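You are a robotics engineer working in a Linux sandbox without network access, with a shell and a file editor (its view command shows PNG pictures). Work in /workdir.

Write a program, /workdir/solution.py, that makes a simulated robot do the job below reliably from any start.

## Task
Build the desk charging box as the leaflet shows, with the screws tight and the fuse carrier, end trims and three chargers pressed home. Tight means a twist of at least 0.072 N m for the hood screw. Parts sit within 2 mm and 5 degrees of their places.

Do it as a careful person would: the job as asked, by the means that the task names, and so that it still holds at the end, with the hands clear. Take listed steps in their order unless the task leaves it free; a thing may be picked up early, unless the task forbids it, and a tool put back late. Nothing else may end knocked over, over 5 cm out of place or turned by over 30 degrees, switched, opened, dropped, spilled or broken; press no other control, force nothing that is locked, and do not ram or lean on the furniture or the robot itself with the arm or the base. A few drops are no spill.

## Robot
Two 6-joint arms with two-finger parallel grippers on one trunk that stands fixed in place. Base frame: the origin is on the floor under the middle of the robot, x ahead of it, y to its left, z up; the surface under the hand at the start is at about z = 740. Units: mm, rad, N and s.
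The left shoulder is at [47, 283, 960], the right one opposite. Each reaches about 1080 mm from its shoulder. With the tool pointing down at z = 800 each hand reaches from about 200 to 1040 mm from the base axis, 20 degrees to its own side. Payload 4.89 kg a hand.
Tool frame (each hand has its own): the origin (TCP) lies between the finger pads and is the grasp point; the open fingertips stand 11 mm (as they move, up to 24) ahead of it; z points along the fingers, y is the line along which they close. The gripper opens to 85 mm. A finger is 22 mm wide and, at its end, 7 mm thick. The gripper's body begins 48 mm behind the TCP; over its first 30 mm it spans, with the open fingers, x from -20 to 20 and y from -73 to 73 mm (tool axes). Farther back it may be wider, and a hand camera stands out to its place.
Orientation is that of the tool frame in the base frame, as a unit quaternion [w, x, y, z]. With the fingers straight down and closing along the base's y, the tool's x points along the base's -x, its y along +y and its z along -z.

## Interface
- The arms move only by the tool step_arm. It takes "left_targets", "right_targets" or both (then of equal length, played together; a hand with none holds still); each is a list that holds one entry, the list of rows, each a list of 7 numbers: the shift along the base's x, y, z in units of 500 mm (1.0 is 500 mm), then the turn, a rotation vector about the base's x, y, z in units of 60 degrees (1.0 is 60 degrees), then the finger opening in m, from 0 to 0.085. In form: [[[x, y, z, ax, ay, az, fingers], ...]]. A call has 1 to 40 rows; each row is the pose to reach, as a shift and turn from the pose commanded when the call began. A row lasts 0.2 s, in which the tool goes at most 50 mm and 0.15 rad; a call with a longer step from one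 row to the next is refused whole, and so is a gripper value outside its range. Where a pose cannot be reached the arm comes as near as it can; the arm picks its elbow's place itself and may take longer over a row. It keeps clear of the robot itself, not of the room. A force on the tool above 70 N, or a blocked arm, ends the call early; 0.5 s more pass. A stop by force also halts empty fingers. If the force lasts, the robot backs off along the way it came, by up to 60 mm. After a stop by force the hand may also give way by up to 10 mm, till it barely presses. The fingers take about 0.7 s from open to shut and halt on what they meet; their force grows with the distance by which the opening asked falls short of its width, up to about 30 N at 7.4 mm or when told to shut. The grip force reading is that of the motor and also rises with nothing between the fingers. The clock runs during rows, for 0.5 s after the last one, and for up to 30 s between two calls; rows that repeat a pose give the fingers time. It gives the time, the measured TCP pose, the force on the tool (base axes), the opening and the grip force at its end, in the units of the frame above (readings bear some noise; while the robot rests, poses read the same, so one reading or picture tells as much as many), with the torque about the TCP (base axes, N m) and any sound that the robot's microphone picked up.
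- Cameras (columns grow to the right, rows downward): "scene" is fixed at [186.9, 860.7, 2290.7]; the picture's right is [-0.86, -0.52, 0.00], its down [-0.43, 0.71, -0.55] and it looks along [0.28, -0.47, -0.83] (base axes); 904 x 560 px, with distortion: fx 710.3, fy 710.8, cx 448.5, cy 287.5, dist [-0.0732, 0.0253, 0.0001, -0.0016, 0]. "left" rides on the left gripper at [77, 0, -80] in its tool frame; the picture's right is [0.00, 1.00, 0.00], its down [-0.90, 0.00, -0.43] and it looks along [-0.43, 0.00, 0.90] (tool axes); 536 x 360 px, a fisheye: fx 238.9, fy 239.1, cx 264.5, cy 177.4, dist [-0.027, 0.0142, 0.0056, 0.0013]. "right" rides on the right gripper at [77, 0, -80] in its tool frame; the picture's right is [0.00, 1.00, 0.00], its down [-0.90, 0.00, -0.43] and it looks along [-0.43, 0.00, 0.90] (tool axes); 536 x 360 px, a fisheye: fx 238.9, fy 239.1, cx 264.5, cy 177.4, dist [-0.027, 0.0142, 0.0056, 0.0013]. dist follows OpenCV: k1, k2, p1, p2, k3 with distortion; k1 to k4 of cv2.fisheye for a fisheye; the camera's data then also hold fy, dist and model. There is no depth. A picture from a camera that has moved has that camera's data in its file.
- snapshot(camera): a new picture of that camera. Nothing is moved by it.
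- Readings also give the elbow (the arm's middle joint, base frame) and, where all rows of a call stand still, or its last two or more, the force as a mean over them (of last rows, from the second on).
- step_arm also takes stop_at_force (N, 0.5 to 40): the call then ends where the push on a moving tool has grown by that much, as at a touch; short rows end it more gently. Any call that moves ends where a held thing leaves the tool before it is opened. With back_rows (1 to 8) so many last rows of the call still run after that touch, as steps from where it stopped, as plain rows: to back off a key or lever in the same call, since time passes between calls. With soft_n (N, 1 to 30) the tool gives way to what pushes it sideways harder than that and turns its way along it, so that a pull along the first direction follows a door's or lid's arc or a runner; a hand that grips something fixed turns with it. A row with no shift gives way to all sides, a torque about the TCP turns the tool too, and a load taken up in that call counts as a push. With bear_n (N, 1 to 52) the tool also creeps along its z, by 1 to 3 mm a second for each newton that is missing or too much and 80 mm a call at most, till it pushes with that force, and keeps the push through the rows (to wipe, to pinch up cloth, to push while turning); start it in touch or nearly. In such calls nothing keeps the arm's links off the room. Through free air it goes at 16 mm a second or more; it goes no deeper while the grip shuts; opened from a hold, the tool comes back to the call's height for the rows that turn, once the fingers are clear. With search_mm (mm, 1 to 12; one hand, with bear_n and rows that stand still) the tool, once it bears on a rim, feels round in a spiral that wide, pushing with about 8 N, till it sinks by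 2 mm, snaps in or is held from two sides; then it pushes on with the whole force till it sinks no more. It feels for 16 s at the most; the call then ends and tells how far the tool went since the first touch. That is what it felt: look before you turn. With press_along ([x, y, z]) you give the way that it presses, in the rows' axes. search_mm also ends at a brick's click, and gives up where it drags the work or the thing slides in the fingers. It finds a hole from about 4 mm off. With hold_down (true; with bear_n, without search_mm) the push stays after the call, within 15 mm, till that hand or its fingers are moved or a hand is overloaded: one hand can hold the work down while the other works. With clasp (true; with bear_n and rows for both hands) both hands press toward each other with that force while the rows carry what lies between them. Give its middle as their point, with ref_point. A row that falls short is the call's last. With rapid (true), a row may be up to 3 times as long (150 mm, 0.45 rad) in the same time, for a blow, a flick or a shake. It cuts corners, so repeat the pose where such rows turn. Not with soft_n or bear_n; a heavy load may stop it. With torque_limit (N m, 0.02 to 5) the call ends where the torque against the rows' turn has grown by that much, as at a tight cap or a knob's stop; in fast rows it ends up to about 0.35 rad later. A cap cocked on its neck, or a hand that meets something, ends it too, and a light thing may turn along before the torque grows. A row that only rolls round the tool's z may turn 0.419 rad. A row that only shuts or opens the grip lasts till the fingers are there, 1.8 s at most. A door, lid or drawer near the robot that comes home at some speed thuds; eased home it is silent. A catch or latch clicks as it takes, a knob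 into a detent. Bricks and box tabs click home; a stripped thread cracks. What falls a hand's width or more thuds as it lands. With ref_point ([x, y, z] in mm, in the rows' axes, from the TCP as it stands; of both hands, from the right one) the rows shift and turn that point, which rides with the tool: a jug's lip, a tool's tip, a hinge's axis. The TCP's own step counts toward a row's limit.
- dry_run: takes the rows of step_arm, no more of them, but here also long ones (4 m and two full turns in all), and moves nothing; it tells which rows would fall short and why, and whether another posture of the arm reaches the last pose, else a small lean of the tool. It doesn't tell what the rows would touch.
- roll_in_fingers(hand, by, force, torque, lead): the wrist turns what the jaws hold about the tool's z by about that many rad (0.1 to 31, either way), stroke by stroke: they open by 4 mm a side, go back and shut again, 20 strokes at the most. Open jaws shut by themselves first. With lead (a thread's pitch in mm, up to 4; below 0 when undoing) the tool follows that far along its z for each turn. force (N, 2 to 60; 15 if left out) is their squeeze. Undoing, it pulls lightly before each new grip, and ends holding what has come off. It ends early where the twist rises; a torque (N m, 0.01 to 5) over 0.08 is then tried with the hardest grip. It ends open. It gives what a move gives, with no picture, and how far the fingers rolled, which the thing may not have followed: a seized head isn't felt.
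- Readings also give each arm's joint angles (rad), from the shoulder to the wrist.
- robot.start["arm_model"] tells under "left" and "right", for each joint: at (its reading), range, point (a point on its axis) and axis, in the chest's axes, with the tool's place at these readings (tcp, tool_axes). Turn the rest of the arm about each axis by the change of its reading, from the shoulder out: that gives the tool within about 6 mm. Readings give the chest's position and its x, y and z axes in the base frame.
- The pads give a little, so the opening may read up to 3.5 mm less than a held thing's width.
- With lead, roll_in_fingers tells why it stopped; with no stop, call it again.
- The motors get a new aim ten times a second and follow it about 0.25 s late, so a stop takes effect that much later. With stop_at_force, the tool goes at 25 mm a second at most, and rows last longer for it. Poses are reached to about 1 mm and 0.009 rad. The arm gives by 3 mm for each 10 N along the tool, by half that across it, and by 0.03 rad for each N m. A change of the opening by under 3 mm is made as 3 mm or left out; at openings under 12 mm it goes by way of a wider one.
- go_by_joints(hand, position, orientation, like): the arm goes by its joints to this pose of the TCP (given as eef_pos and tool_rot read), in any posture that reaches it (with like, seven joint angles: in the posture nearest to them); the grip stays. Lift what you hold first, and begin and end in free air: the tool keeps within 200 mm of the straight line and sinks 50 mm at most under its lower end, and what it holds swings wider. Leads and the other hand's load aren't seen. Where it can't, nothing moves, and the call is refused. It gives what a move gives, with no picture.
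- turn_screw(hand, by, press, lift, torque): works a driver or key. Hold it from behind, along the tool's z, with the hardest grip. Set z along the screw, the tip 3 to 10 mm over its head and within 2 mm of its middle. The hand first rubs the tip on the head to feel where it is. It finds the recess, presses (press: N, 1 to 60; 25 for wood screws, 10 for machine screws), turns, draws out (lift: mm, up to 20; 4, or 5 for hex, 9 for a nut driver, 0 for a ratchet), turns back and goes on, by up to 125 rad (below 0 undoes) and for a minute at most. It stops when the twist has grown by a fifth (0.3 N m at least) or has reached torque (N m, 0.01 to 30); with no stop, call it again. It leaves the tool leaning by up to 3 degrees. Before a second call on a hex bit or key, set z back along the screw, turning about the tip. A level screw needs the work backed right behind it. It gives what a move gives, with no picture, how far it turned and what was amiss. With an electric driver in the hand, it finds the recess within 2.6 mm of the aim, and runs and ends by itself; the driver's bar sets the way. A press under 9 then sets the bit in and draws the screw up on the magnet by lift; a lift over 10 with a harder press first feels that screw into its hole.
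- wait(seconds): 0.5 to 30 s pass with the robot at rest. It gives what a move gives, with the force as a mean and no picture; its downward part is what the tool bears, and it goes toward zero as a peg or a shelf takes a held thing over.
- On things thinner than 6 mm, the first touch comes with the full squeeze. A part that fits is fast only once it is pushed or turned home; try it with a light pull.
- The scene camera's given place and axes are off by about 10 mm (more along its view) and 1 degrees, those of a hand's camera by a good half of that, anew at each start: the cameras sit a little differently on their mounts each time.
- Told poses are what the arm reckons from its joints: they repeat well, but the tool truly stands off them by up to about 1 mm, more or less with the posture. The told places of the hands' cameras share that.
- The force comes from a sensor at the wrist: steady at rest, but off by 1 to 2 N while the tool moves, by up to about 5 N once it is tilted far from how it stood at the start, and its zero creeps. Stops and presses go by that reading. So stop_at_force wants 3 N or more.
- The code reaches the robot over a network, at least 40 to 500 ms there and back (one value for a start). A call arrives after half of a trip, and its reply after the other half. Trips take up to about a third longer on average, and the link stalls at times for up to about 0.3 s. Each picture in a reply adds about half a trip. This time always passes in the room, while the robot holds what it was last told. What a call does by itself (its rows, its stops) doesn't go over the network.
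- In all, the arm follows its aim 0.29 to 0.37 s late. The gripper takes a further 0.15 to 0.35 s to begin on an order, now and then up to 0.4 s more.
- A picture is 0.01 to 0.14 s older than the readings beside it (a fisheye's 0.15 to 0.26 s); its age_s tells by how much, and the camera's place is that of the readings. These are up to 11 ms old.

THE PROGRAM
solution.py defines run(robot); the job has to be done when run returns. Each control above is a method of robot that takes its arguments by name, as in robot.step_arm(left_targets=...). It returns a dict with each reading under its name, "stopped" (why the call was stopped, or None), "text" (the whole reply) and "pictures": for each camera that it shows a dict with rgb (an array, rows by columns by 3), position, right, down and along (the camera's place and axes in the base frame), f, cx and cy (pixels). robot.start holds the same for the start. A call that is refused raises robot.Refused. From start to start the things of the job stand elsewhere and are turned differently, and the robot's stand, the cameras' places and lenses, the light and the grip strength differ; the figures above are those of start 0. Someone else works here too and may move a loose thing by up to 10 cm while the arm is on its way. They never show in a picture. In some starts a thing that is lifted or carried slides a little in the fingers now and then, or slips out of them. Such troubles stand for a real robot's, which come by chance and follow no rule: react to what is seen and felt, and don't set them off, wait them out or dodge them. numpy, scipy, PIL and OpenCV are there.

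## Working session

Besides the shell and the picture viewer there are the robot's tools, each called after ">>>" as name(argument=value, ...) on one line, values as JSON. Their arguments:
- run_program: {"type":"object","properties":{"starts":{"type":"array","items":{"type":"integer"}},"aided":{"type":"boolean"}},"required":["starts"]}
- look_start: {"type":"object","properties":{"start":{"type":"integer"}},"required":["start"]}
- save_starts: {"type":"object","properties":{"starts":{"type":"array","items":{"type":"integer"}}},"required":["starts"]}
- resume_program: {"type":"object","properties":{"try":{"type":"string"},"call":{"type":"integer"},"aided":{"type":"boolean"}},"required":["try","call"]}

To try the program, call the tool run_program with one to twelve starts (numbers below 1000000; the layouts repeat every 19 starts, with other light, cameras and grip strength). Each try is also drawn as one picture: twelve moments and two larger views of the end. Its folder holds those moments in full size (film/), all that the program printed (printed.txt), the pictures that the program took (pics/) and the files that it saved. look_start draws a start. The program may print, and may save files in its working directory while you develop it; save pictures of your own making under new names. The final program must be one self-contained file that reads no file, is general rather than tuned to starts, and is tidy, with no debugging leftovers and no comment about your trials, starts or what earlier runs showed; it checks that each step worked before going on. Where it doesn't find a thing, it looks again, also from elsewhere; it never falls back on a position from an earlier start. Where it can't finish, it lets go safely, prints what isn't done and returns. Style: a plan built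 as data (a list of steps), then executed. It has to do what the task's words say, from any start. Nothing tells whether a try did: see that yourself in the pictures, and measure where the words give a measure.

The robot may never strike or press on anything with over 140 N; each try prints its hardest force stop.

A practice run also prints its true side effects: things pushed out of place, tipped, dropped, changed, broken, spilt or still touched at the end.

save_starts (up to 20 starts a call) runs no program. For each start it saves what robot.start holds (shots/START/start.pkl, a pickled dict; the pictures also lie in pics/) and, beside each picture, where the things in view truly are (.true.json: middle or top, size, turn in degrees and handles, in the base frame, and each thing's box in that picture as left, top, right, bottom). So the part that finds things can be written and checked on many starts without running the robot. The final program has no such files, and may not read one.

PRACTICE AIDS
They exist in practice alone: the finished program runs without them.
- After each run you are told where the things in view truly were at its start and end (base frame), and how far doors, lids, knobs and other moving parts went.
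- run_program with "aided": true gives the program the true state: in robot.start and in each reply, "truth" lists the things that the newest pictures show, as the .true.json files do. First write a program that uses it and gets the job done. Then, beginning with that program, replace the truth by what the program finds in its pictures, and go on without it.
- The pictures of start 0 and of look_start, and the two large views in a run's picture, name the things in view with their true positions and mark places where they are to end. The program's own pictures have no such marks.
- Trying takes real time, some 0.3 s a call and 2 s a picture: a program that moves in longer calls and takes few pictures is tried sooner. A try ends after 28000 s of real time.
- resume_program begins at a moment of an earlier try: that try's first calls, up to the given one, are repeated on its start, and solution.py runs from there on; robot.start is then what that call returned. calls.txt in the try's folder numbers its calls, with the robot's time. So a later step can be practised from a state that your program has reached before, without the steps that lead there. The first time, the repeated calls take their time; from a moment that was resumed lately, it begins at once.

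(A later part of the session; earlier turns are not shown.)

```bash
cd /workdir; cat src/d_camera.py src/e_fit.py
```

```text
# ---------------------------------------------------------------- hand cameras

MOUNT = shift(77, 0, -80) @ turn(Y, -25.47) @ turn(Z, 90)

# Straight pieces of one open finger's outline in the tool frame; the other finger mirrors them.
FINGER_OUTLINE = np.array([
    ((-10.47, -42.52, 8.56), (-10.98, -42.70, -25.15)), ((6.09, -42.75, 11.10), (-7.25, -42.64, 10.74)),
    ((6.85, -56.18, -24.09), (6.61, -56.26, -10.51)), ((11.64, -71.70, -60.52), (11.57, -74.27, -41.25)),
    ((6.93, -67.37, -33.45), (6.55, -61.84, -31.09)), ((-11.57, -61.55, -43.37), (-12.17, -60.54, -53.89)),
    ((16.73, -35.98, -59.97), (16.34, -40.77, -54.45)), ((9.68, -14.77, -48.42), (9.55, -8.23, -48.36)),
    ((9.72, -6.63, -48.79), (9.63, -2.34, -49.91)), ((11.74, -73.31, -37.34), (11.68, -71.34, -35.29)),
    ((11.67, -69.12, -34.50), (11.72, -65.51, -35.17)), ((11.70, -56.06, -32.46), (11.84, -54.21, -29.66)),
    ((-11.05, -43.12, -26.33), (-10.74, -45.39, -26.49)), ((6.81, -56.18, -1.98), (7.11, -54.70, 2.39))])


def sample(image, pixels):
    pixels = np.asarray(pixels, np.float32)
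    count = pixels.size // 2
    padded = np.resize(pixels.reshape(-1, 2), (count // 1024 + 1, 1024, 2))
    values = cv2.remap(image, padded, None, cv2.INTER_LINEAR, borderMode=cv2.BORDER_REPLICATE)
    return values.reshape(-1, *image.shape[2:])[:count].reshape(*pixels.shape[:-1], *image.shape[2:])


class Lens:
    """The fisheye model."""

    def __init__(self, picture):
        self.focal = np.array([picture["f"], picture["fy"]])
        self.centre = np.array([picture["cx"], picture["cy"]])
        self.terms = np.array(picture["dist"], float)
        self.size = np.array(picture["rgb"].shape[1::-1])

    def _stretch(self, angle):
        square = angle * angle
        k = self.terms
        return 1 + square * (k[0] + square * (k[1] + square * (k[2] + square * k[3])))

    def project(self, points):
        radius = np.hypot(points[..., 0], points[..., 1]) + 1e-9
        angle = np.arctan2(radius, points[..., 2])
        return points[..., :2] * (angle * self._stretch(angle) / radius)[..., None] * self.focal + self.centre

    def rays(self, pixels):
        plane = (np.asarray(pixels, float) - self.centre) / self.focal
        radius = np.hypot(plane[..., 0], plane[..., 1]) + 1e-9
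        angle = radius
        for _ in range(6):
            angle = radius / self._stretch(angle)
        return np.concatenate([plane * (np.sin(angle) / radius)[..., None], np.cos(angle)[..., None]], -1)

    def covers(self, pixels, margin=3):
        inside = ((pixels > margin) & (pixels < self.size - 1 - margin)).all(-1)
        return inside & (np.linalg.norm(pixels - self.centre, axis=-1) < self.centre[0] - margin)

    def line(self, points, alongs):
        """Pixels of edge points, the edge's unit normals there, and the pixels that 1 mm of it covers."""
        pixels = self.project(points)
        step = (self.project(points + 0.1 * alongs) - pixels) * 10
        length = np.linalg.norm(step, axis=-1) + 1e-9
        return pixels, np.stack([step[..., 1], -step[..., 0]], -1) / length[..., None], length

    def slope(self, points, normals):
        """How the pixel moves along each normal when the point moves."""
        pixels = self.project(points)
        return np.stack([((self.project(points + 0.01 * axis) - pixels) * normals).sum(-1) * 100
                         for axis in np.eye(3)], -1)


def profiles(image, pixels, normals, reach):
    """The picture's values and their slope along short lines across edges, in steps of half a pixel."""
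    offsets = np.arange(-reach - 2, reach + 2.1, 0.5)
    line = pixels[:, None] + normals[:, None] * offsets[:, None]
    beside = normals[:, None, ::-1] * (1.0, -1.0)
    values = (sample(image, line - beside) + sample(image, line) + sample(image, line + beside)) / 3
    slope = ndimage.gaussian_filter1d(values, 1.3, axis=1, order=1, truncate=3) * 2
    return offsets[3:-3], values[:, 3:-3], slope[:, 3:-3]


def peaks(offsets, strength):
    """Sub-pixel places of the local maxima in each row, with their heights (0 where there is none)."""
    before, here, after = strength[:, :-2], strength[:, 1:-1], strength[:, 2:]
    fine = np.clip((before - after) / (2 * (before - 2 * here + after) - 1e-9), -0.5, 0.5)
    return offsets[1:-1] + 0.5 * fine, np.where((here >= before) & (here > after), here, 0)


def find_mount(pictures):
    """The camera's true pose in the tool frame, from the outline of the open fingers."""
    lens = Lens(pictures[0])
    grey = np.max([picture["rgb"].mean(2) for picture in pictures], axis=0).astype(np.float32)
    counts = np.maximum(2, np.linalg.norm(np.diff(FINGER_OUTLINE, axis=1)[:, 0], axis=1) / 1.5).astype(int)
    points = np.concatenate([np.linspace(a, b, n) for (a, b), n in zip(FINGER_OUTLINE, counts)])
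    alongs = np.repeat(unit(FINGER_OUTLINE[:, 1] - FINGER_OUTLINE[:, 0]), counts, axis=0)
    points, alongs = np.r_[points, points * (1, -1, 1)], np.r_[alongs, alongs * (-1, 1, -1)]
    points, alongs = carry(inverse(MOUNT), points), alongs @ MOUNT[:3, :3]
    slopes = np.dstack(np.gradient(cv2.GaussianBlur(grey, (0, 0), 2.5))[::-1])
    trials = grid(np.arange(-18, 18.1, 1.5), np.arange(-18, 18.1, 1.5), np.arange(-24, 24.1, 2)).reshape(-1, 3)
    pixels = lens.project(points[::3] - trials[:, None])
    normals = lens.line(points[::3], alongs[::3])[1]
    votes = np.clip((sample(slopes, pixels) * normals).sum(2), -8, 8) * lens.covers(pixels)
    error, swell = shift(*trials[votes.sum(1).argmax()]), 0.0
    for reach in (6, 5, 4, 3, 2, 2, 2, 2):
        seen = carry(inverse(error), points)
        pixels, normals, _ = lens.line(seen, alongs @ error[:3, :3])
        offsets, _, slope = profiles(grey, pixels, normals, reach)
        places, heights = peaks(offsets, slope)
        miss = places[np.arange(len(places)), heights.argmax(1)] - swell
        weight = (heights.max(1) > 4) * lens.covers(pixels) / (1 + (miss * 5 / reach) ** 2)
        pull = lens.slope(seen, normals)
        rows = np.c_[-pull, -np.cross(seen, pull), np.ones(len(pull))]
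        stiffness = np.diag([0, 0, 0, 100, 100, 100, 0.1])
        state = np.r_[np.zeros(3), rotation_vector(error), swell]
        step = np.linalg.solve(rows.T @ (rows * weight[:, None]) + stiffness + 1e-6 * np.eye(7),
                               rows.T @ (weight * miss) - stiffness @ state)
        error, swell = error @ twist(step), swell + step[6]
    if np.mean(weight > 0.4) < 0.45:
        raise Trouble("the fingers' outline is not clear in the hand camera")
    return MOUNT @ error


# ---------------------------------------------------------------- fitting shapes to pictures

# Ranges of log(red / green), log(green / blue) and brightness, with the table's grey as the unit.
COLOURS = {
    "black": ((-0.09, 0.22), (-0.11, 0.35), (0.0, 0.55)),
    "hole": ((-2.0, 2.0), (-2.0, 2.0), (0.0, 0.55)),
    "blue": ((-1.5, -0.12), (-1.2, -0.30), (0.25, 2.5)),
    "green": ((-1.5, -0.10), (0.35, 1.2), (0.3, 2.5)),
    "brown": ((0.30, 0.60), (0.12, 0.60), (0.3, 1.05)),
    "orange": ((0.52, 1.6), (0.36, 2.0), (0.3, 2.5)),
    "red": ((0.55, 2.0), (-0.15, 0.2), (0.3, 2.5)),
    "grey": ((-0.03, 0.14), (-0.06, 0.19), (0.45, 1.25)),
    "white": ((-0.02, 0.11), (-0.02, 0.15), (0.65, 3.0)),
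    "steel": ((-0.05, 0.35), (-0.06, 0.2), (0.35, 2.0)),
    "brass": ((0.12, 0.6), (0.55, 2.5), (0.15, 2.5)),
    "wood": ((0.12, 0.25), (0.22, 0.45), (0.4, 1.5)),
}


def likeness(colours, name):
    """From 0 to 1, how well each colour fits the named one."""
    logs = np.log(colours + 0.04)
    features = logs[..., 0] - logs[..., 1], logs[..., 1] - logs[..., 2], colours.max(-1)
    excess = sum((np.maximum(0, np.maximum(low - value, value - high)) / soft) ** 2
                 for value, (low, high), soft in zip(features, COLOURS[name], (0.06, 0.07, 0.13)))
    return np.exp(-excess)


class View:
    """One picture of a hand camera, with where it was taken from and what of the robot stood in it."""

    def __init__(self, picture, tool, mount, white, screens):
        self.lens = Lens(picture)
        self.tool = tool
        self.camera = tool @ mount
        self.eye = self.camera[:3, 3]
        self.into = inverse(self.camera)
        self.image = picture["rgb"].astype(np.float32)
        self.white = np.asarray(white, np.float32)
        self.screens = screens

    def project(self, points):
        return self.lens.project(carry(self.into, points))

    def rays(self, pixels):
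        return self.lens.rays(pixels) @ self.camera[:3, :3].T

    def sees(self, points, others=None):
        seen = self.lens.covers(self.project(points))
        for boxes in (self.screens, others):
            if boxes is not None:
                seen[seen] = ~boxes.hide(self.eye, points[seen])
        return seen

    def colours(self, points):
        """Colours at these points, scaled so that the table reads (1, 1, 1)."""
        return sample(self.image, self.project(points)) / self.white


class Edges:
    """The edge points of a placed shape that one view shows, in the shape's frame."""

    def __init__(self, shape, place, view, others=None, stride=1):
        eye = carry(inverse(place), view.eye)
        points, alongs, outs, radii, marks = (
            values[::stride] for values in (shape.points, shape.alongs, shape.outs, shape.radii, shape.marks))
        lifted = points + 0.25 * outs
        seen = marks > 0
        if radii.any():
            core = points - outs * (radii * np.sqrt(2))[:, None]
            sideways = unit(np.cross(alongs, core - eye))
            facing = (sideways * outs).sum(1)
            points = core + sideways * (np.sign(facing) * radii)[:, None]
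            seen &= (radii == 0) | (abs(facing) > 0.7)
        seen[seen] = view.sees(carry(place, lifted[seen]), others)
        seen[seen] = ~shape.boxes.hide(eye, lifted[seen])
        self.view, self.points = view, points[seen]
        relative = view.into @ place
        self.pixels, self.normals, length = view.lens.line(carry(relative, self.points), alongs[seen] @ relative[:3, :3].T)
        self.weight = np.minimum(1, length * shape.spacing * stride / 2) * marks[seen]

    def match(self, reach):
        """Finds the picture's edges nearby: their offsets in pixels and how clear they are."""
        offsets, values, slope = profiles(self.view.image, self.pixels, self.normals, reach)
        self.places, heights = peaks(offsets, np.linalg.norm(slope, axis=2))
        contrast = heights / (1.2 + 0.012 * values[:, 1:-1].mean(2))
        self.quality = contrast ** 2 / (contrast ** 2 + 4)
        return self


def matched_edges(shape, place, views, others, reach, stride=1):
    every = [Edges(shape, place, view, others, stride) for view in views]
    return [edges.match(reach) for edges in every if len(edges.points) > 2]


FREE = (20, 20, 20, 0.5, 0.5, 0.5)
LYING = (20, 20, 0.02, 1e-4, 1e-4, 0.5)


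def refine(shape, place, views, others=None, slack=FREE, axes=None, reaches=(5, 3, 2, 1.5), stride=1):
    """Moves the shape onto the pictures' edges. slack tells how freely, along and about the given axes."""
    first = place
    axes = np.eye(3) if axes is None else axes[:3, :3]
    stiffness = np.diag(1 / np.square(slack)) * 2
    for reach in reaches:
        data = matched_edges(shape, place, views, others, reach, stride)
        if not data:
            break
        for spread in (0.6 * reach, 0.4 * reach, 0.3 * reach):
            pivot = pose(axes, carry(place, shape.middle))
            drift = inverse(pivot) @ place @ inverse(first) @ pivot
            system, target = stiffness.copy(), -stiffness @ np.r_[drift[:3, 3], rotation_vector(drift)]
            for edges in data:
                view, normals, weight = edges.view, edges.normals, edges.weight
                points = carry(place, edges.points)
                seen = carry(view.into, points)
                misses = edges.places - ((view.lens.project(seen) - edges.pixels) * normals).sum(1)[:, None]
                trust = edges.quality / (1 + (misses / spread) ** 2) ** 2
                best = (np.arange(len(trust)), trust.argmax(1))
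                pull = view.lens.slope(seen, normals) @ view.into[:3, :3] @ axes
                rows = np.c_[pull, np.cross((points - pivot[:3, 3]) @ axes, pull)]
                system += rows.T @ (rows * (weight * trust[best])[:, None])
                target += rows.T @ (weight * trust[best] * misses[best])
            place = pivot @ twist(np.linalg.solve(system, target)) @ inverse(pivot) @ place
    return place


def edge_support(shape, place, views, others=None):
    """The share of the shape's visible edges that the pictures show, and how much edge was in sight."""
    found = total = 0.0
    for edges in matched_edges(shape, place, views, others, 2):
        found += edges.weight @ (edges.quality * np.exp(-(edges.places / 1.2) ** 2)).max(1)
        total += edges.weight.sum()
    return found / (total + 5), total


def facing_skin(shape, place, view, others=None):
    eye = carry(inverse(place), view.eye)
    lifted = shape.skin + 0.25 * shape.normals
    seen = (unit(eye - shape.skin) * shape.normals).sum(1) > 0.2
    seen[seen] = view.sees(carry(place, lifted[seen]), others)
    seen[seen] = ~shape.boxes.hide(eye, lifted[seen])
    return np.flatnonzero(seen)


def colour_support(shape, place, views, others=None):
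    """How well the pictures show the shape's colours on its faces; small patches count for more than their size."""
    sums, counts = np.zeros((2, len(shape.colours)))
    for view in views:
        seen = facing_skin(shape, place, view, others)
        colours = view.colours(carry(place, shape.skin[seen]))
        for index, name in enumerate(shape.colours):
            chosen = shape.tints[seen] == index
            sums[index] += likeness(colours[chosen], name).sum()
            counts[index] += chosen.sum()
    weights = np.sqrt(counts)
    return weights @ (sums / np.maximum(counts, 1)) / (weights.sum() + 0.2)


def support(shape, place, views, others=None):
    return edge_support(shape, place, views, others)[0] * colour_support(shape, place, views, others) ** 0.7


def sphere_points(count):
    height = (np.arange(count) + 0.5) / count
    angle = np.arange(count) * np.pi * (3 - np.sqrt(5))
    return np.stack([np.sqrt(1 - height ** 2) * np.cos(angle), np.sqrt(1 - height ** 2) * np.sin(angle), height], 1)


CUBE_TURNS = Rotation.create_group("O").as_matrix()


class Patch:
    """The piece of a picture round a point, with its edges sorted by direction."""

    def __init__(self, view, point, radius, colours):
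        self.view = view
        scale = view.lens.focal[0] / np.linalg.norm(point - view.eye)
        middle, half = view.project(point), 1.25 * (radius + 14) * scale + 4
        self.corner = np.clip(np.round(middle - half), 0, view.lens.size - 8).astype(int)
        far = np.clip(np.round(middle + half), self.corner + 8, view.lens.size).astype(int)
        image = cv2.GaussianBlur(view.image[self.corner[1]:far[1], self.corner[0]:far[0]], (0, 0), 0.8)
        self.likeness = [likeness(image / view.white, name) for name in colours]
        down, right = np.gradient(image, axis=(0, 1))
        xx, xy, yy = (cv2.GaussianBlur((a * b).sum(2), (0, 0), 1.0) for a, b in ((right, right), (right, down), (down, down)))
        self.angle = np.arctan2(2 * xy, xx - yy) / 2
        contrast = np.hypot(2 * xy, xx - yy) / (1.5 + 0.015 * image.mean(2)) ** 2
        self.strength = contrast / (contrast + 4) * (np.hypot(2 * xy, xx - yy) / (xx + yy + 1e-6)) ** 4
        self.blur = max(1.0, 1.3 * scale)

    def planes(self, point, radius, colour):
        """For edge pixels on or beside the colour: the normal of the plane through eye and edge, and a weight."""
        beside = cv2.dilate(cv2.blur(self.likeness[colour], (3, 3)), np.ones((5, 5)))
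        row, column = np.nonzero(self.strength * beside > 0.15)
        pixels, angle = np.c_[column, row] + self.corner, self.angle[row, column]
        rays = self.view.rays(pixels)
        normals = unit(np.cross(rays, self.view.rays(pixels + np.c_[-np.sin(angle), np.cos(angle)])))
        depth = np.linalg.norm(point - self.view.eye)
        aside = np.linalg.norm(np.cross(rays, point - self.view.eye), axis=1)
        weights = (self.strength * beside)[row, column] * np.exp(-(aside / (radius + 3)) ** 6)
        return normals, weights * self.view.sees(self.view.eye + depth * rays)

    def edge_maps(self):
        bins = np.arange(8) * np.pi / 8
        maps = [self.strength * np.maximum(np.cos(2 * (self.angle - b)), 0) ** 3 for b in bins]
        size = 2 * int(self.blur / 1.5) + 1
        return np.stack([cv2.GaussianBlur(cv2.dilate(m.astype(np.float32), np.ones((size, size))), (0, 0), self.blur / 1.5)
                         for m in maps])

    def look_up(self, maps, layers, pixels):
        spot = np.clip(np.round(pixels - self.corner).astype(int), 0, np.array(maps.shape[:0:-1]) - 1)
        return maps[layers, spot[..., 1], spot[..., 0]]


def displacements(pivot, xs, ys, zs, axis=Z, angles=(0,)):
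    """Every shift along the pivot's axes combined with every turn about one of them."""
    moves = np.repeat([turn(axis, angle) for angle in angles], len(xs) * len(ys) * len(zs), axis=0)
    moves[:, :3, 3] = np.tile(grid(xs, ys, zs).reshape(-1, 3), (len(angles), 1))
    return pivot @ moves @ inverse(pivot)


def steps(reach, step):
    return np.arange(-int(reach / step), int(reach / step) + 1) * step


def hunt(shape, place, views, others, moves, slack, axes=None):
    """Tries the shape displaced in each of these ways and fits the best few. Gives support and pose."""
    lines, length, tints, area = np.zeros(len(moves)), 5.0, np.zeros(len(moves)), 1.0
    for view in views:
        edges, skin = Edges(shape, place, view, others, 2), facing_skin(shape, place, view, others)
        if len(edges.points) < 5 or not len(skin):
            continue
        chosen = slice(None, None, len(edges.points) // 300 + 1)
        skin = skin[np.random.default_rng(0).permutation(len(skin))[:300]]
        points = carry(place, np.r_[edges.points[chosen], shape.skin[skin]])
        nearest = points[np.argsort(np.linalg.norm(points - view.eye, axis=1))[len(points) // 4]]
        piece = Patch(view, nearest, 2 * shape.radius + np.ptp(moves[:, :3, :3] @ nearest + moves[:, :3, 3], axis=0).max(),
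                      shape.colours)
        into = (view.into @ moves).astype(np.float32)
        pixels = view.lens.project(points.astype(np.float32) @ into[:, :3, :3].transpose(0, 2, 1) + into[:, None, :3, 3])
        layers = np.round(np.arctan2(*edges.normals[chosen].T[::-1]) * 8 / np.pi).astype(int) % 8
        weights = np.bincount(shape.tints[skin])[shape.tints[skin]] ** -0.5
        lines += piece.look_up(piece.edge_maps(), layers, pixels[:, :len(layers)]) @ edges.weight[chosen]
        tints += piece.look_up(np.stack(piece.likeness), shape.tints[skin], pixels[:, len(layers):]) @ weights
        length, area = length + edges.weight[chosen].sum(), area + weights.sum()
    trials = []
    for index in np.argsort(-lines * tints)[:40]:
        if len(trials) < 3 and all(max(gap(moves[index] @ place, other)) > 3 for other in trials):
            trials.append(moves[index] @ place)
    trials = [refine(shape, trial, views, others, slack, axes, (3, 2, 1.5)) for trial in [place, *trials]]
    scores = [support(shape, trial, views, others) for trial in trials]
    best = int(np.argmax(np.array(scores) * np.r_[1.02, np.ones(len(scores) - 1)]))
    return scores[best], trials[best]


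def dark_spot(place, radius, views, others, reach=3.5):
    """The middle of a round hole near the origin of a pose, in its xy plane; None if it does not show."""
    offsets = steps(reach + radius + 2, 0.2)
    plane = grid(offsets, offsets, [0])[:, :, 0]
    distance = np.linalg.norm(grid(*[steps(radius + 2, 0.2)] * 2), axis=2)
    disc, ring = (mask.astype(np.float32) for mask in (distance < radius, (distance > radius) & (distance < radius + 2)))
    contrast, count = 0.0, 1e-6
    for view in views:
        points = carry(place, plane.reshape(-1, 3))
        seen = view.sees(points + 0.3 * place[:3, 2], others).reshape(plane.shape[:2]).astype(np.float32)
        light = view.colours(points).mean(1).reshape(seen.shape)
        if seen.mean() > 0.5:
            light = np.minimum(light / np.median(light[seen > 0]), 1) * seen
            inner, outer = (cv2.matchTemplate(light, mask, cv2.TM_CCORR) / (cv2.matchTemplate(seen, mask, cv2.TM_CCORR) + 20)
                            for mask in (disc, ring))
            contrast, count = contrast + outer - inner, count + 1
    if np.max(contrast) / count < 0.35:
        return None
    best = np.array(np.unravel_index(contrast.argmax(), contrast.shape))
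    return carry(place, (*(best - (len(contrast) - 1) / 2) * 0.2, 0))


def box_frames(normals, weights, count):
    """The likeliest sets of three square directions for edges that lie in the given planes."""
    normals, weights = normals[weights > 0.05], weights[weights > 0.05]
    stride = len(weights) // 1500 + 1
    normals, weights = normals[::stride].astype(np.float32), weights[::stride].astype(np.float32)

    def votes(directions):
        return np.exp(-(directions.astype(np.float32) @ normals.T / 0.06) ** 2)

    def polish(frame):
        for _ in range(6):
            along = normals @ frame
            axis = abs(along).argmin(1)
            miss = along[np.arange(len(axis)), axis]
            rows, trust = np.cross(frame.T[axis], normals), weights * np.exp(-(miss / 0.08) ** 2)
            step = np.linalg.solve(rows.T @ (rows * trust[:, None]) + 0.3 * np.eye(3), -rows.T @ (trust * miss))
            frame = Rotation.from_rotvec(step).as_matrix() @ frame
        return frame, votes(frame.T).max(0) @ weights

    directions = sphere_points(2500)
    tally = votes(directions) @ weights
    firsts = [Z]
    while len(firsts) < 7:
        firsts.append(directions[tally.argmax()])
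        tally[abs(directions @ firsts[-1]) > np.cos(0.2)] = 0
    found = []
    for first in firsts:
        u = unit(np.cross(first, (0.6, 0.7, 0.1)))
        angles = np.radians(np.arange(0, 180, 2))[:, None]
        circle = np.cos(angles) * u + np.sin(angles) * np.cross(first, u)
        seen = votes(circle)
        tally = np.maximum(np.maximum(seen[:45], seen[45:]), votes(first[None])) @ weights
        for _ in range(2):
            best = tally.argmax()
            frame = np.column_stack([circle[best], circle[best + 45], first])
            found.append((frame, np.inf) if first is Z else polish(frame))
            tally[np.arange(best - 6, best + 7) % 45] = 0
    frames = []
    for frame, _ in sorted(found, key=lambda item: -item[1]):
        if all(abs(frame.T @ other).max(1).min() < np.cos(0.1) for other in frames):
            frames.append(frame)
    return frames[:count]


def search(shape, point, views, others=None):
    """Finds a compact shape in any attitude near a point. Gives its support and its pose."""
    views = [view for view in views if view.lens.covers(view.project(point), 10)]
    patches = [Patch(view, point, shape.radius, shape.colours) for view in views]
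    if not patches:
        return 0.0, shift(*point)
    main = np.bincount(shape.tints).argmax()
    normals, weights = map(np.concatenate, zip(*[p.planes(point, shape.radius, main) for p in patches]))
    offsets = grid(*[np.arange(-12, 12.1, 3)] * 3).reshape(-1, 3)
    offsets = offsets[np.linalg.norm(offsets, axis=1) < 13.5]
    prepared = [(p, p.edge_maps(), np.stack(p.likeness), p.view.project(point + offsets) - p.view.project(point))
                for p in patches]
    turns = []
    for cube in CUBE_TURNS:
        if not any(np.allclose(cube @ twin[:3, :3], other) for twin in shape.twins for other in turns):
            turns.append(cube)
    trials = []
    for frame, cube in itertools.product(box_frames(normals, weights, 6), turns):
        place = pose(frame @ cube, point) @ shift(*-shape.middle)
        lines, length, tints, area = 0.0, 5.0, 0.0, 1.0
        for p, edge_maps, colour_maps, moves in prepared:
            edges = Edges(shape, place, p.view, others, 3)
            layers = np.round(np.arctan2(*edges.normals.T[::-1]) * 8 / np.pi).astype(int) % 8
            lines = lines + p.look_up(edge_maps, layers, edges.pixels + moves[:, None]) @ edges.weight
            skin = facing_skin(shape, place, p.view, others)[::3]
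            pixels = p.view.project(carry(place, shape.skin[skin]))
            tints = tints + p.look_up(colour_maps, shape.tints[skin], pixels + moves[:, None]).sum(1)
            length, area = length + edges.weight.sum(), area + len(skin)
        score = lines / length * tints / area
        trials.append((score.max(), moved(place, offsets[score.argmax()])))
    trials.sort(key=lambda trial: -trial[0])
    places = [refine(shape, place, views, others, reaches=(5, 3), stride=2) for _, place in trials[:8]]
    best = max(places, key=lambda place: support(shape, place, views, others))
    return best_attitude(shape, refine(shape, best, views, others, reaches=(3, 2)), turns, views, others)


def best_attitude(shape, place, turns, views, others):
    """Tries the shape the other ways round in the same spot, and keeps the way that fits best; upright wins a tie."""
    def merit(way):
        return support(shape, way, views, others) * (1.04 if tilt(way) < 80 else 1)

    ways = [place @ pose(cube, shape.middle - cube @ shape.middle) for cube in turns]
    ways = [refine(shape, way, views, others, reaches=(4,), stride=2) for way in ways]
    ways = sorted(ways, key=merit)[-3:]
    best = max((refine(shape, way, views, others, reaches=(3, 2, 1.5)) for way in [place, *ways]), key=merit)
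    return support(shape, best, views, others), best
```

```bash
cd /workdir; cat src/f_screws.py src/g_arm.py src/h_grasps.py
```

```text
# ---------------------------------------------------------------- seeing screws

# A screw's outline as a cluster of balls: x, y, z and radius.
BEADS = np.array([(0, 0, z, 2.05) for z in np.linspace(2.05, 12, 8)]
                 + [(2.15 * np.cos(a), 2.15 * np.sin(a), 14.1, 2.3) for a in np.arange(10) * np.pi / 5])
LYING_TILT = 78.0


def yellow_spots(view, corner, far, scale):
    """From 0 to 1, how much yellower than its surroundings each pixel of a window is. scale is in pixels per mm."""
    colours = cv2.GaussianBlur(view.image[corner[1]:far[1], corner[0]:far[0]], (0, 0), 0.5) / view.white + 0.08
    yellow = np.log(colours[..., :2].mean(2) / colours[..., 2])
    disc = cv2.getStructuringElement(cv2.MORPH_ELLIPSE, (2 * int(6 * scale) + 3,) * 2)
    ground = np.clip(cv2.morphologyEx(cv2.blur(yellow, (3, 3)), cv2.MORPH_OPEN, disc), 0, 0.5) + 0.04
    return np.clip((yellow - ground) / (0.72 - 0.6 * ground), 0, 1)


class Glint:
    """The brass that one view shows round a point."""

    def __init__(self, view, point, radius, others):
        depth = np.linalg.norm(point - view.eye)
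        self.eye, self.scale = view.eye, view.lens.focal[0] / depth
        middle, half = view.project(point), 1.25 * (radius + 8) * self.scale
        corner = np.clip(np.round(middle - half), 0, view.lens.size - 8).astype(int)
        far = np.clip(np.round(middle + half), corner + 8, view.lens.size).astype(int)
        stride = int(self.scale / 2.2) + 1
        brass = yellow_spots(view, corner, far, self.scale).T[::stride, ::stride].ravel()
        rays = view.rays(grid(range(corner[0], far[0], stride), range(corner[1], far[1], stride)).reshape(-1, 2))
        near = np.linalg.norm(np.cross(rays, point - view.eye), axis=1) < radius
        self.rays, self.brass, self.area = rays[near], brass[near], (stride / self.scale) ** 2
        self.view, self.others = view, others

    def mask(self, place):
        """Leaves out the pixels in which something stands before the screw."""
        ends = carry(place, [(0, 0, 0), (0, 0, 16)]) - self.eye
        axis = ends[1] - ends[0]
        across = axis - self.rays * (self.rays @ axis)[:, None]
        share = np.clip(-(across @ ends[0]) / ((across ** 2).sum(1) + 1e-6), 0.15, 1)
        depth = ((ends[0] + share[:, None] * axis) * self.rays).sum(1) - 2.5
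        self.open = self.view.sees(self.eye + self.rays * depth[:, None], self.others)

    def cover(self, place, blur):
        beads = carry(place, BEADS[:, :3]) - self.eye
        aside = np.sqrt(np.maximum((beads ** 2).sum(1) - (self.rays[self.open] @ beads.T) ** 2, 0))
        return 0.5 + 0.5 * np.tanh((BEADS[:, 3] - aside).max(1) / (blur + 0.9 / self.scale))


def glints(point, radius, views, others):
    return [Glint(view, point, radius, others) for view in views if view.lens.covers(view.project(point), 8)]


def fit_screw(place, seen, slack, axes=None, blurs=(1.2, 0.5, 0.1)):
    """Moves a screw's outline onto the brass seen. Gives the overlap, from 0 to 1, and the pose."""
    if not seen:
        return 0.0, place
    pivot = pose(np.eye(3) if axes is None else axes[:3, :3], carry(place, (0, 0, 10)))
    slack, state = np.array(slack, float), np.zeros(6)

    def placed(six):
        return pivot @ twist(six) @ inverse(pivot) @ place

    def misfit(six, blur):
        return np.concatenate([(g.cover(placed(six), blur) - g.brass[g.open]) * 3 * np.sqrt(g.area) for g in seen]
                              + [six / slack])

    for blur in blurs:
        for glint in seen:
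            glint.mask(placed(state))
        for _ in range(4):
            here = misfit(state, blur)
            steps = np.diag([0.05, 0.05, 0.05, 0.005, 0.005, 0.005])
            rows = np.column_stack([(misfit(state + step, blur) - here) / step.sum() for step in steps])
            change = np.linalg.lstsq(rows, -here, rcond=None)[0]
            state = state + change / max(1.0, np.linalg.norm(change[:3]) / 2, np.linalg.norm(change[3:]) / 0.3)
    covers = [(g.cover(placed(state), 0.1), g.brass[g.open], g.area) for g in seen]
    both = sum(area * cover @ brass for cover, brass, area in covers)
    return 2 * both / (sum(area * (cover @ cover + brass @ brass) for cover, brass, area in covers) + 6), placed(state)


def search_screw(point, views, others):
    """Finds a screw near a point, however it lies or stands."""
    seen = glints(point, 15, views, others)
    attitudes = [np.eye(4), turn(X, 180), *[turn(Z, yaw) @ turn(Y, LYING_TILT) for yaw in range(0, 360, 60)]]
    trials = [fit_screw(shift(*point) @ attitude @ shift(z=-10), seen, (8, 8, 4, 0.5, 0.5, 1), blurs=(1.5, 0.6))
              for attitude in attitudes]
    place = max(trials, key=lambda trial: trial[0])[1]
    seen = glints(carry(place, (0, 0, 8)), 12, views, others)
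    score, place = fit_screw(place, seen, (8, 8, 8, 1, 1, 1), blurs=(0.4, 0.1))
    for slant, within, height in ((0.0, 40, 14.0), (LYING_TILT, 14, 4.9), (180.0, 20, 2.4)):
        head = carry(place, (0, 0, 14))
        for ground in (TABLE, BOARD):
            if abs(tilt(place) - slant) < within and abs(head[2] - ground - height) < 2:
                at_rest = fit_screw(tilted_screw(moved(place, (ground + height - head[2]) * Z), slant), seen,
                                    (8, 8, 0.01, 1e-3, 1e-3, 1), blurs=(0.4, 0.1))
                if at_rest[0] > score - 0.04:
                    return at_rest
    return score, tilted_screw(place, tilt(place))


def tilted_screw(place, slant):
    """A screw with its head in the same spot, tilted by this much about its own y axis, which lies level."""
    return flat(*carry(place, (0, 0, 14)), np.degrees(np.arctan2(place[1, 2], place[0, 2]))) @ turn(Y, slant) @ shift(z=-14)


# ---------------------------------------------------------------- arms

UPPER_ARM, FOREARM, WRIST_ASIDE, WRIST_AHEAD, TOOL_LENGTH = 425.0, 392.0, 127.0, 100.0, 242.0
OPEN = 85.0


class Arm:
    """One arm: its readings, its kinematics and the rows that move it."""

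    def __init__(self, robot, name):
        self.robot, self.name = robot, name
        self.sign = -1 if name == "left" else 1
        model = robot.start["arm_model"][name]
        self.base = np.array(robot.start["chest position"]) + model["point"][0]
        self.limits = np.delete(np.array(model["range"]), 2, axis=0) + (0.06, -0.06)
        self.limits[4] = 0.3, np.pi - 0.3
        self.asked = OPEN
        self.mount, self.white = MOUNT, np.full(3, 140.0)
        self.held = self.grip = self.width = None
        self.read(robot.start)

    def read(self, reply):
        w, x, y, z = reply[self.name + "_tool_rot"]
        self.tool = pose(Rotation.from_quat([x, y, z, w]).as_matrix(), reply[self.name + "_eef_pos"])
        self.opening = float(reply[self.name + "_gripper_width"])
        self.force = np.array(reply[self.name + "_wrist_force"], float)
        self.torque = np.array(reply[self.name + "_wrist_torque"], float)
        self.text = reply.get("text", "")
        self.joints = np.delete(np.array(reply[self.name + "_joint angles"], float), 2)
        return reply

    def solve(self, tool):
        """Joint angles for a tool pose, elbow up; None where it is out of reach."""
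        along = tool[:3, 2]
        wrist = tool[:3, 3] - TOOL_LENGTH * along - self.base
        radius = np.hypot(*wrist[:2])
        if radius < 2 * WRIST_ASIDE:
            return None
        azimuth = np.arctan2(wrist[1], wrist[0]) - np.arcsin(self.sign * WRIST_ASIDE / radius)
        ahead, aside = np.array([[np.cos(azimuth), np.sin(azimuth), 0], [-np.sin(azimuth), np.cos(azimuth), 0]])
        link = unit(np.cross(along, aside))
        out, up = (wrist - WRIST_AHEAD * link) @ ahead, (wrist - WRIST_AHEAD * link)[2]
        bend = (out ** 2 + up ** 2 - UPPER_ARM ** 2 - FOREARM ** 2) / (2 * UPPER_ARM * FOREARM)
        if abs(bend) > 1:
            return None
        elbow = np.arccos(bend)
        lift = np.arctan2(out, up) - np.arctan2(FOREARM * np.sin(elbow), UPPER_ARM + FOREARM * bend)
        joints = np.array([self.sign * azimuth, lift, elbow, lift + elbow - np.arctan2(-link[2], link @ ahead),
                           np.arccos(np.clip(self.sign * along @ aside, -1, 1)),
                           self.sign * np.arctan2(link @ tool[:3, 1], -link @ tool[:3, 0])])
        return joints if ((joints >= self.limits[:, 0]) & (joints <= self.limits[:, 1])).all() else None

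    def _frames(self, joints):
        swing, lift, elbow, pitch, yaw, roll = joints
        plane = pose(None, self.base) @ turn(Z, np.degrees(self.sign * swing))
        upper = plane @ turn(Y, np.degrees(lift))
        fore = upper @ shift(z=UPPER_ARM) @ turn(Y, np.degrees(elbow))
        wrist = fore @ shift(z=FOREARM) @ turn(Y, -np.degrees(pitch))
        flange = wrist @ shift(WRIST_AHEAD, self.sign * WRIST_ASIDE) @ turn(X, self.sign * (90 - np.degrees(yaw))) @ DOWN
        return upper, fore, wrist, flange @ turn(Z, self.sign * np.degrees(roll)) @ shift(z=TOOL_LENGTH)

    def forward(self, joints):
        return self._frames(joints)[-1]

    def links(self, joints):
        """Boxes round upper arm, forearm and wrist."""
        upper, fore, wrist, tool = self._frames(joints)
        s = self.sign
        return Boxes.union([
            Boxes.spanning([(-55, 55, s * 80, s * 200, -60, UPPER_ARM + 60)]).at(upper),
            Boxes.spanning([(-42, 42, -45, 45, -55, FOREARM)]).at(fore),
            Boxes.spanning([(-40, 40, -s * 60, s * 85, -40, 40), (-58, 60, s * 87, s * 167, -40, 40)]).at(wrist),
            Boxes.spanning([(-38, 38, -38, 38, -TOOL_LENGTH - 58, -150)]).at(tool)])

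    def load(self):
        """What the hand holds, in the tool frame."""
        return Boxes() if self.held is None else self.held.shape.bulk.at(inverse(self.grip))

    def body(self):
        return Boxes.union([self.links(self.joints), hand_boxes(self.opening).at(self.tool), self.load().at(self.tool)])

    def holds(self, width):
        return max(width - 4.5, 0.8) < self.opening < width + 2.5

    def lose(self):
        """Notes that the thing has left the fingers hereabouts."""
        thing, self.held = self.held, None
        thing.place, thing.views, thing.lost = self.tool @ inverse(self.grip), [], True
        return Trouble(f"the {thing.kind} left the fingers")

    def line(self, start, end, pace=40.0):
        distance, angle = gap(start, end)
        count = int(max(distance / pace, angle / 7.5)) + 1
        return [between(start, end, (k + 1) / count) for k in range(count)]

    def sweep(self, start, end):
        """Joint angles on the straight way between two postures, one for each row."""
        fine = [self.forward(joints) for joints in np.linspace(start, end, 7)]
        steps = np.array([gap(a, b) for a, b in zip(fine, fine[1:])])
        count = int(6 * (steps / (43, 7.8)).max()) + 1
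        return list(np.linspace(start, end, count + 1)[1:])

    def send(self, poses, **options):
        """Plays poses as rows. Gives why it stopped, or None."""
        for first in range(0, len(poses), 20):
            rows = [[*(p[:3, 3] - self.tool[:3, 3]) / 500, *rotation_vector(p @ inverse(self.tool)) / (np.pi / 3),
                     self.asked / 1000] for p in poses[first:first + 20]]
            reply = self.read(self.robot.step_arm(**{self.name + "_targets": [np.array(rows).tolist()]}, **options))
            if self.held is not None and not self.holds(self.width):
                raise self.lose()
            if reply["stopped"]:
                return reply["stopped"]
            if first + 20 < len(poses) and gap(self.tool, poses[first + 19])[0] > 6:
                return "fell short"
        return None

    def slide(self, target, pace=40.0, **options):
        """A straight move."""
        return self.send(self.line(self.tool, target, pace) + [target], **options)

    def settle(self, target, way=-Z, within=0.35):
        """Lines the tool up for a move along this way. The joints stick in tiny moves, so it steps aside and comes back."""
        aside = moved(target, 1.5 * unit(np.cross(Z, target[:3, 3] - self.base)) - 3 * way)
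        for _ in range(3):
            miss = (self.tool - target)[:3, 3]
            log("    settle", miss.round(1))
            if np.linalg.norm(np.cross(miss, way)) < within and abs(miss @ way) < 1.2 and gap(self.tool, target)[1] < 0.4:
                return
            self.send([*self.line(self.tool, aside, 10), aside, between(aside, target, 0.6), target])

    def fingers(self, opening):
        self.asked = float(np.clip(opening, 0, OPEN))
        self.send([self.tool] * 3)

    def rest(self):
        """The force on the tool at rest."""
        self.read(self.robot.wait(seconds=0.5))
        return self.force

    def feel(self, target, pace=2.0):
        """Goes toward the target until the tool touches something. Tells whether it did."""
        return self.slide(target, pace, stop_at_force=5) is not None

    def bear(self, force, poses=None):
        """Pushes straight down with this force, standing still or on the way through these poses."""
        return self.send(poses or [self.tool] * 10, bear_n=force, press_along=[0, 0, -1])


# ---------------------------------------------------------------- grasps

# For each kind: the axis along which the fingers close, and the piece of the part that they may take.
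MODULE_HOLDS = [(1, (-22.4, 22.4, -22.4, 22.4, 2, 36)), (0, (-22.4, 22.4, -22.4, 22.4, 20, 36))]
HOLDS = {
    "foot": [(1, (-60, 60, -34, 34, 0, 8))],
    "hood": [(1, (-30, 30, -29, 29, 0, 39))],
    "fuse block": [(axis, (-19, 19, -22.5, 22.5, 0, 26)) for axis in (1, 0, 2)],
    "fuse carrier": [(axis, (-6, 6, -13, 13, 0, 29)) for axis in (0, 1, 2)],
    "switch": MODULE_HOLDS, "socket": MODULE_HOLDS, "usb": MODULE_HOLDS,
    "trim": [(axis, (-11, 11, -28, 28, 0, 12)) for axis in (0, 1, 2)],
    "charger": [(axis, (-21.5, 21.5, -22, 22, 20, 48)) for axis in (1, 0)],
    "driver": [(axis, (-21, 21, -21, 21, 125, 225.7)) for axis in (0, 1)],
    **{colour + " bar": [(axis, (-45, 45, -2.5, 2.5, 0, 10 if colour == "green" else 18)) for axis in (1, 2)]
       for colour in LANES},
}


@dataclass(eq=False)
class Grasp:
    tool: np.ndarray    # the tool's pose in the part's frame
    width: float
    cost: float
    grounded: bool = False  # the fingertips go down to the surface

    @property
    def slant(self):
        """Degrees between the fingers and the part's own downward direction."""
        return 180 - tilt(self.tool)


def make_grasps(kind):
    shape, grasps = SHAPES[kind], []
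    for axis, span in HOLDS[kind]:
        box = Boxes.spanning([span])
        middle, half = box.centres[0], box.halves[0]
        width, across = 2 * half[axis], np.eye(3)[axis]
        face = grid(*[[0] if k == axis else np.linspace(-0.95, 0.95, 20) * half[k] for k in range(3)]).reshape(-1, 3)
        area = 4 * half.prod() / half[axis]
        body = Boxes.union([hand_boxes(width).only(np.arange(11) % 4 > 1), hand_boxes(width).only(np.arange(11) > 7)])
        for degrees in range(0, 360, 15):
            along = turn(across, degrees)[:3, :3] @ (X if axis == 2 else -Z)
            aside = np.cross(across, along)
            extent, breadth = abs(along) @ half, abs(aside) @ half
            offsets = (0,) if degrees % 45 else (0, -max(8, breadth - 11), max(8, breadth - 11))
            for depth, offset in itertools.product((4, 6, 9, 13, 18, 24, 32, 45), offsets):
                tip = depth - extent
                under = (abs(face @ aside - offset) < 11) & (face @ along < tip) & (face @ along > tip - 37)
                touch = under.mean() * area
                if depth > 2 * extent + 3 or touch < min(80, 0.2 * area) or (depth > 32 and extent < 30):
                    continue
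                centre = middle + along * (tip - finger_reach(width)) + aside * offset
                cost = 8 / np.sqrt(touch) + abs(offset) / 30 + 0.3 * (degrees % 90 > 0) + 0.2 * (axis != HOLDS[kind][0][0])
                for side in SIDES:
                    tool = pose(np.column_stack([side * aside, side * across, along]), centre)
                    if body.at(tool).clearance(shape.bulk, 5) > 1.5:
                        grasps.append(Grasp(tool, width, cost))
    return sorted(grasps, key=lambda grasp: grasp.cost)


@functools.cache
def grasps_of(kind):
    return make_grasps(kind)


HEAD, SHANK, SCREW_LENGTH, HEAD_HELD_FROM = 8.8, 4.1, 16.4, 11.8


def head_grasps():
    """From above a screw, with its head off the middle of the pads so that they keep clear of the hood's pin."""
    return [Grasp(turn(Z, roll) @ shift(3.5, 0, HEAD_HELD_FROM + finger_reach(HEAD)) @ flip @ DOWN, HEAD,
                  0.1 * (roll % 180 != 90) + 0.1 * (flip is HALF_TURN))
            for roll in range(0, 360, 30) for flip in (np.eye(4), HALF_TURN)]


def screw_grasps(place):
    """Ways to take a screw that does not stand on its tip."""
    if tilt(place) > 155:
        return [Grasp(turn(Z, roll) @ shift(z=7 - finger_reach(SHANK)), SHANK, 0.0) for roll in range(0, 360, 30)]
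    level = flat(*place[:3, 3], np.degrees(np.arctan2(place[1, 2], place[0, 2])))
    run, rise = np.sin(np.radians(tilt(place))), np.cos(np.radians(tilt(place)))
    lies_flat = abs(tilt(place) - LYING_TILT) < 8
    ways = [(shift(6 * run - 11, 0, -0.2 if lies_flat else 3 * rise - 2), SHANK, 0.0, lies_flat)]
    ways += [(shift(14 * run + along, 0, 14 * rise - 2.3), HEAD, 0.5, False) for along in (0, -8, 8)]
    if lies_flat:
        ways += [(shift(8.3, aside, -0.2) @ turn(Z, 90), SCREW_LENGTH, 1 + abs(aside) / 30, True) for aside in (0, -8.5, 8.5)]
    return [Grasp(inverse(place) @ level @ tips @ shift(z=finger_reach(width)) @ flip @ DOWN, width,
                  cost + 0.2 * (flip is not HALF_TURN), grounded)
            for tips, width, cost, grounded in ways for flip in (np.eye(4), HALF_TURN)]


def driver_grasps():
    """From behind, slanted so that the arm reaches farther and its camera sees the bit's tip."""
    return [Grasp(shift(z=200.7) @ turn(Z, yaw) @ turn(Y, -slant) @ shift(z=finger_reach(42) - 18.75 + slant / 5) @ DOWN,
                  42.0, slant / 20) for slant in (20, 27) for yaw in range(0, 360, 90)]


def back(tool, distance):
    return tool @ shift(z=-distance)


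def swept_hand(width, play, distance=45):
    """The room that a hand needs to come in opened by this much a side, and to close."""
    opening = min(OPEN, width + 2 * play)
    wide = hand_boxes(opening)
    wide = Boxes(wide.centres - (0, 0, distance / 2), wide.axes, wide.halves + (0, 0, distance / 2))
    return Boxes.union([wide, finger_boxes(width)])
```

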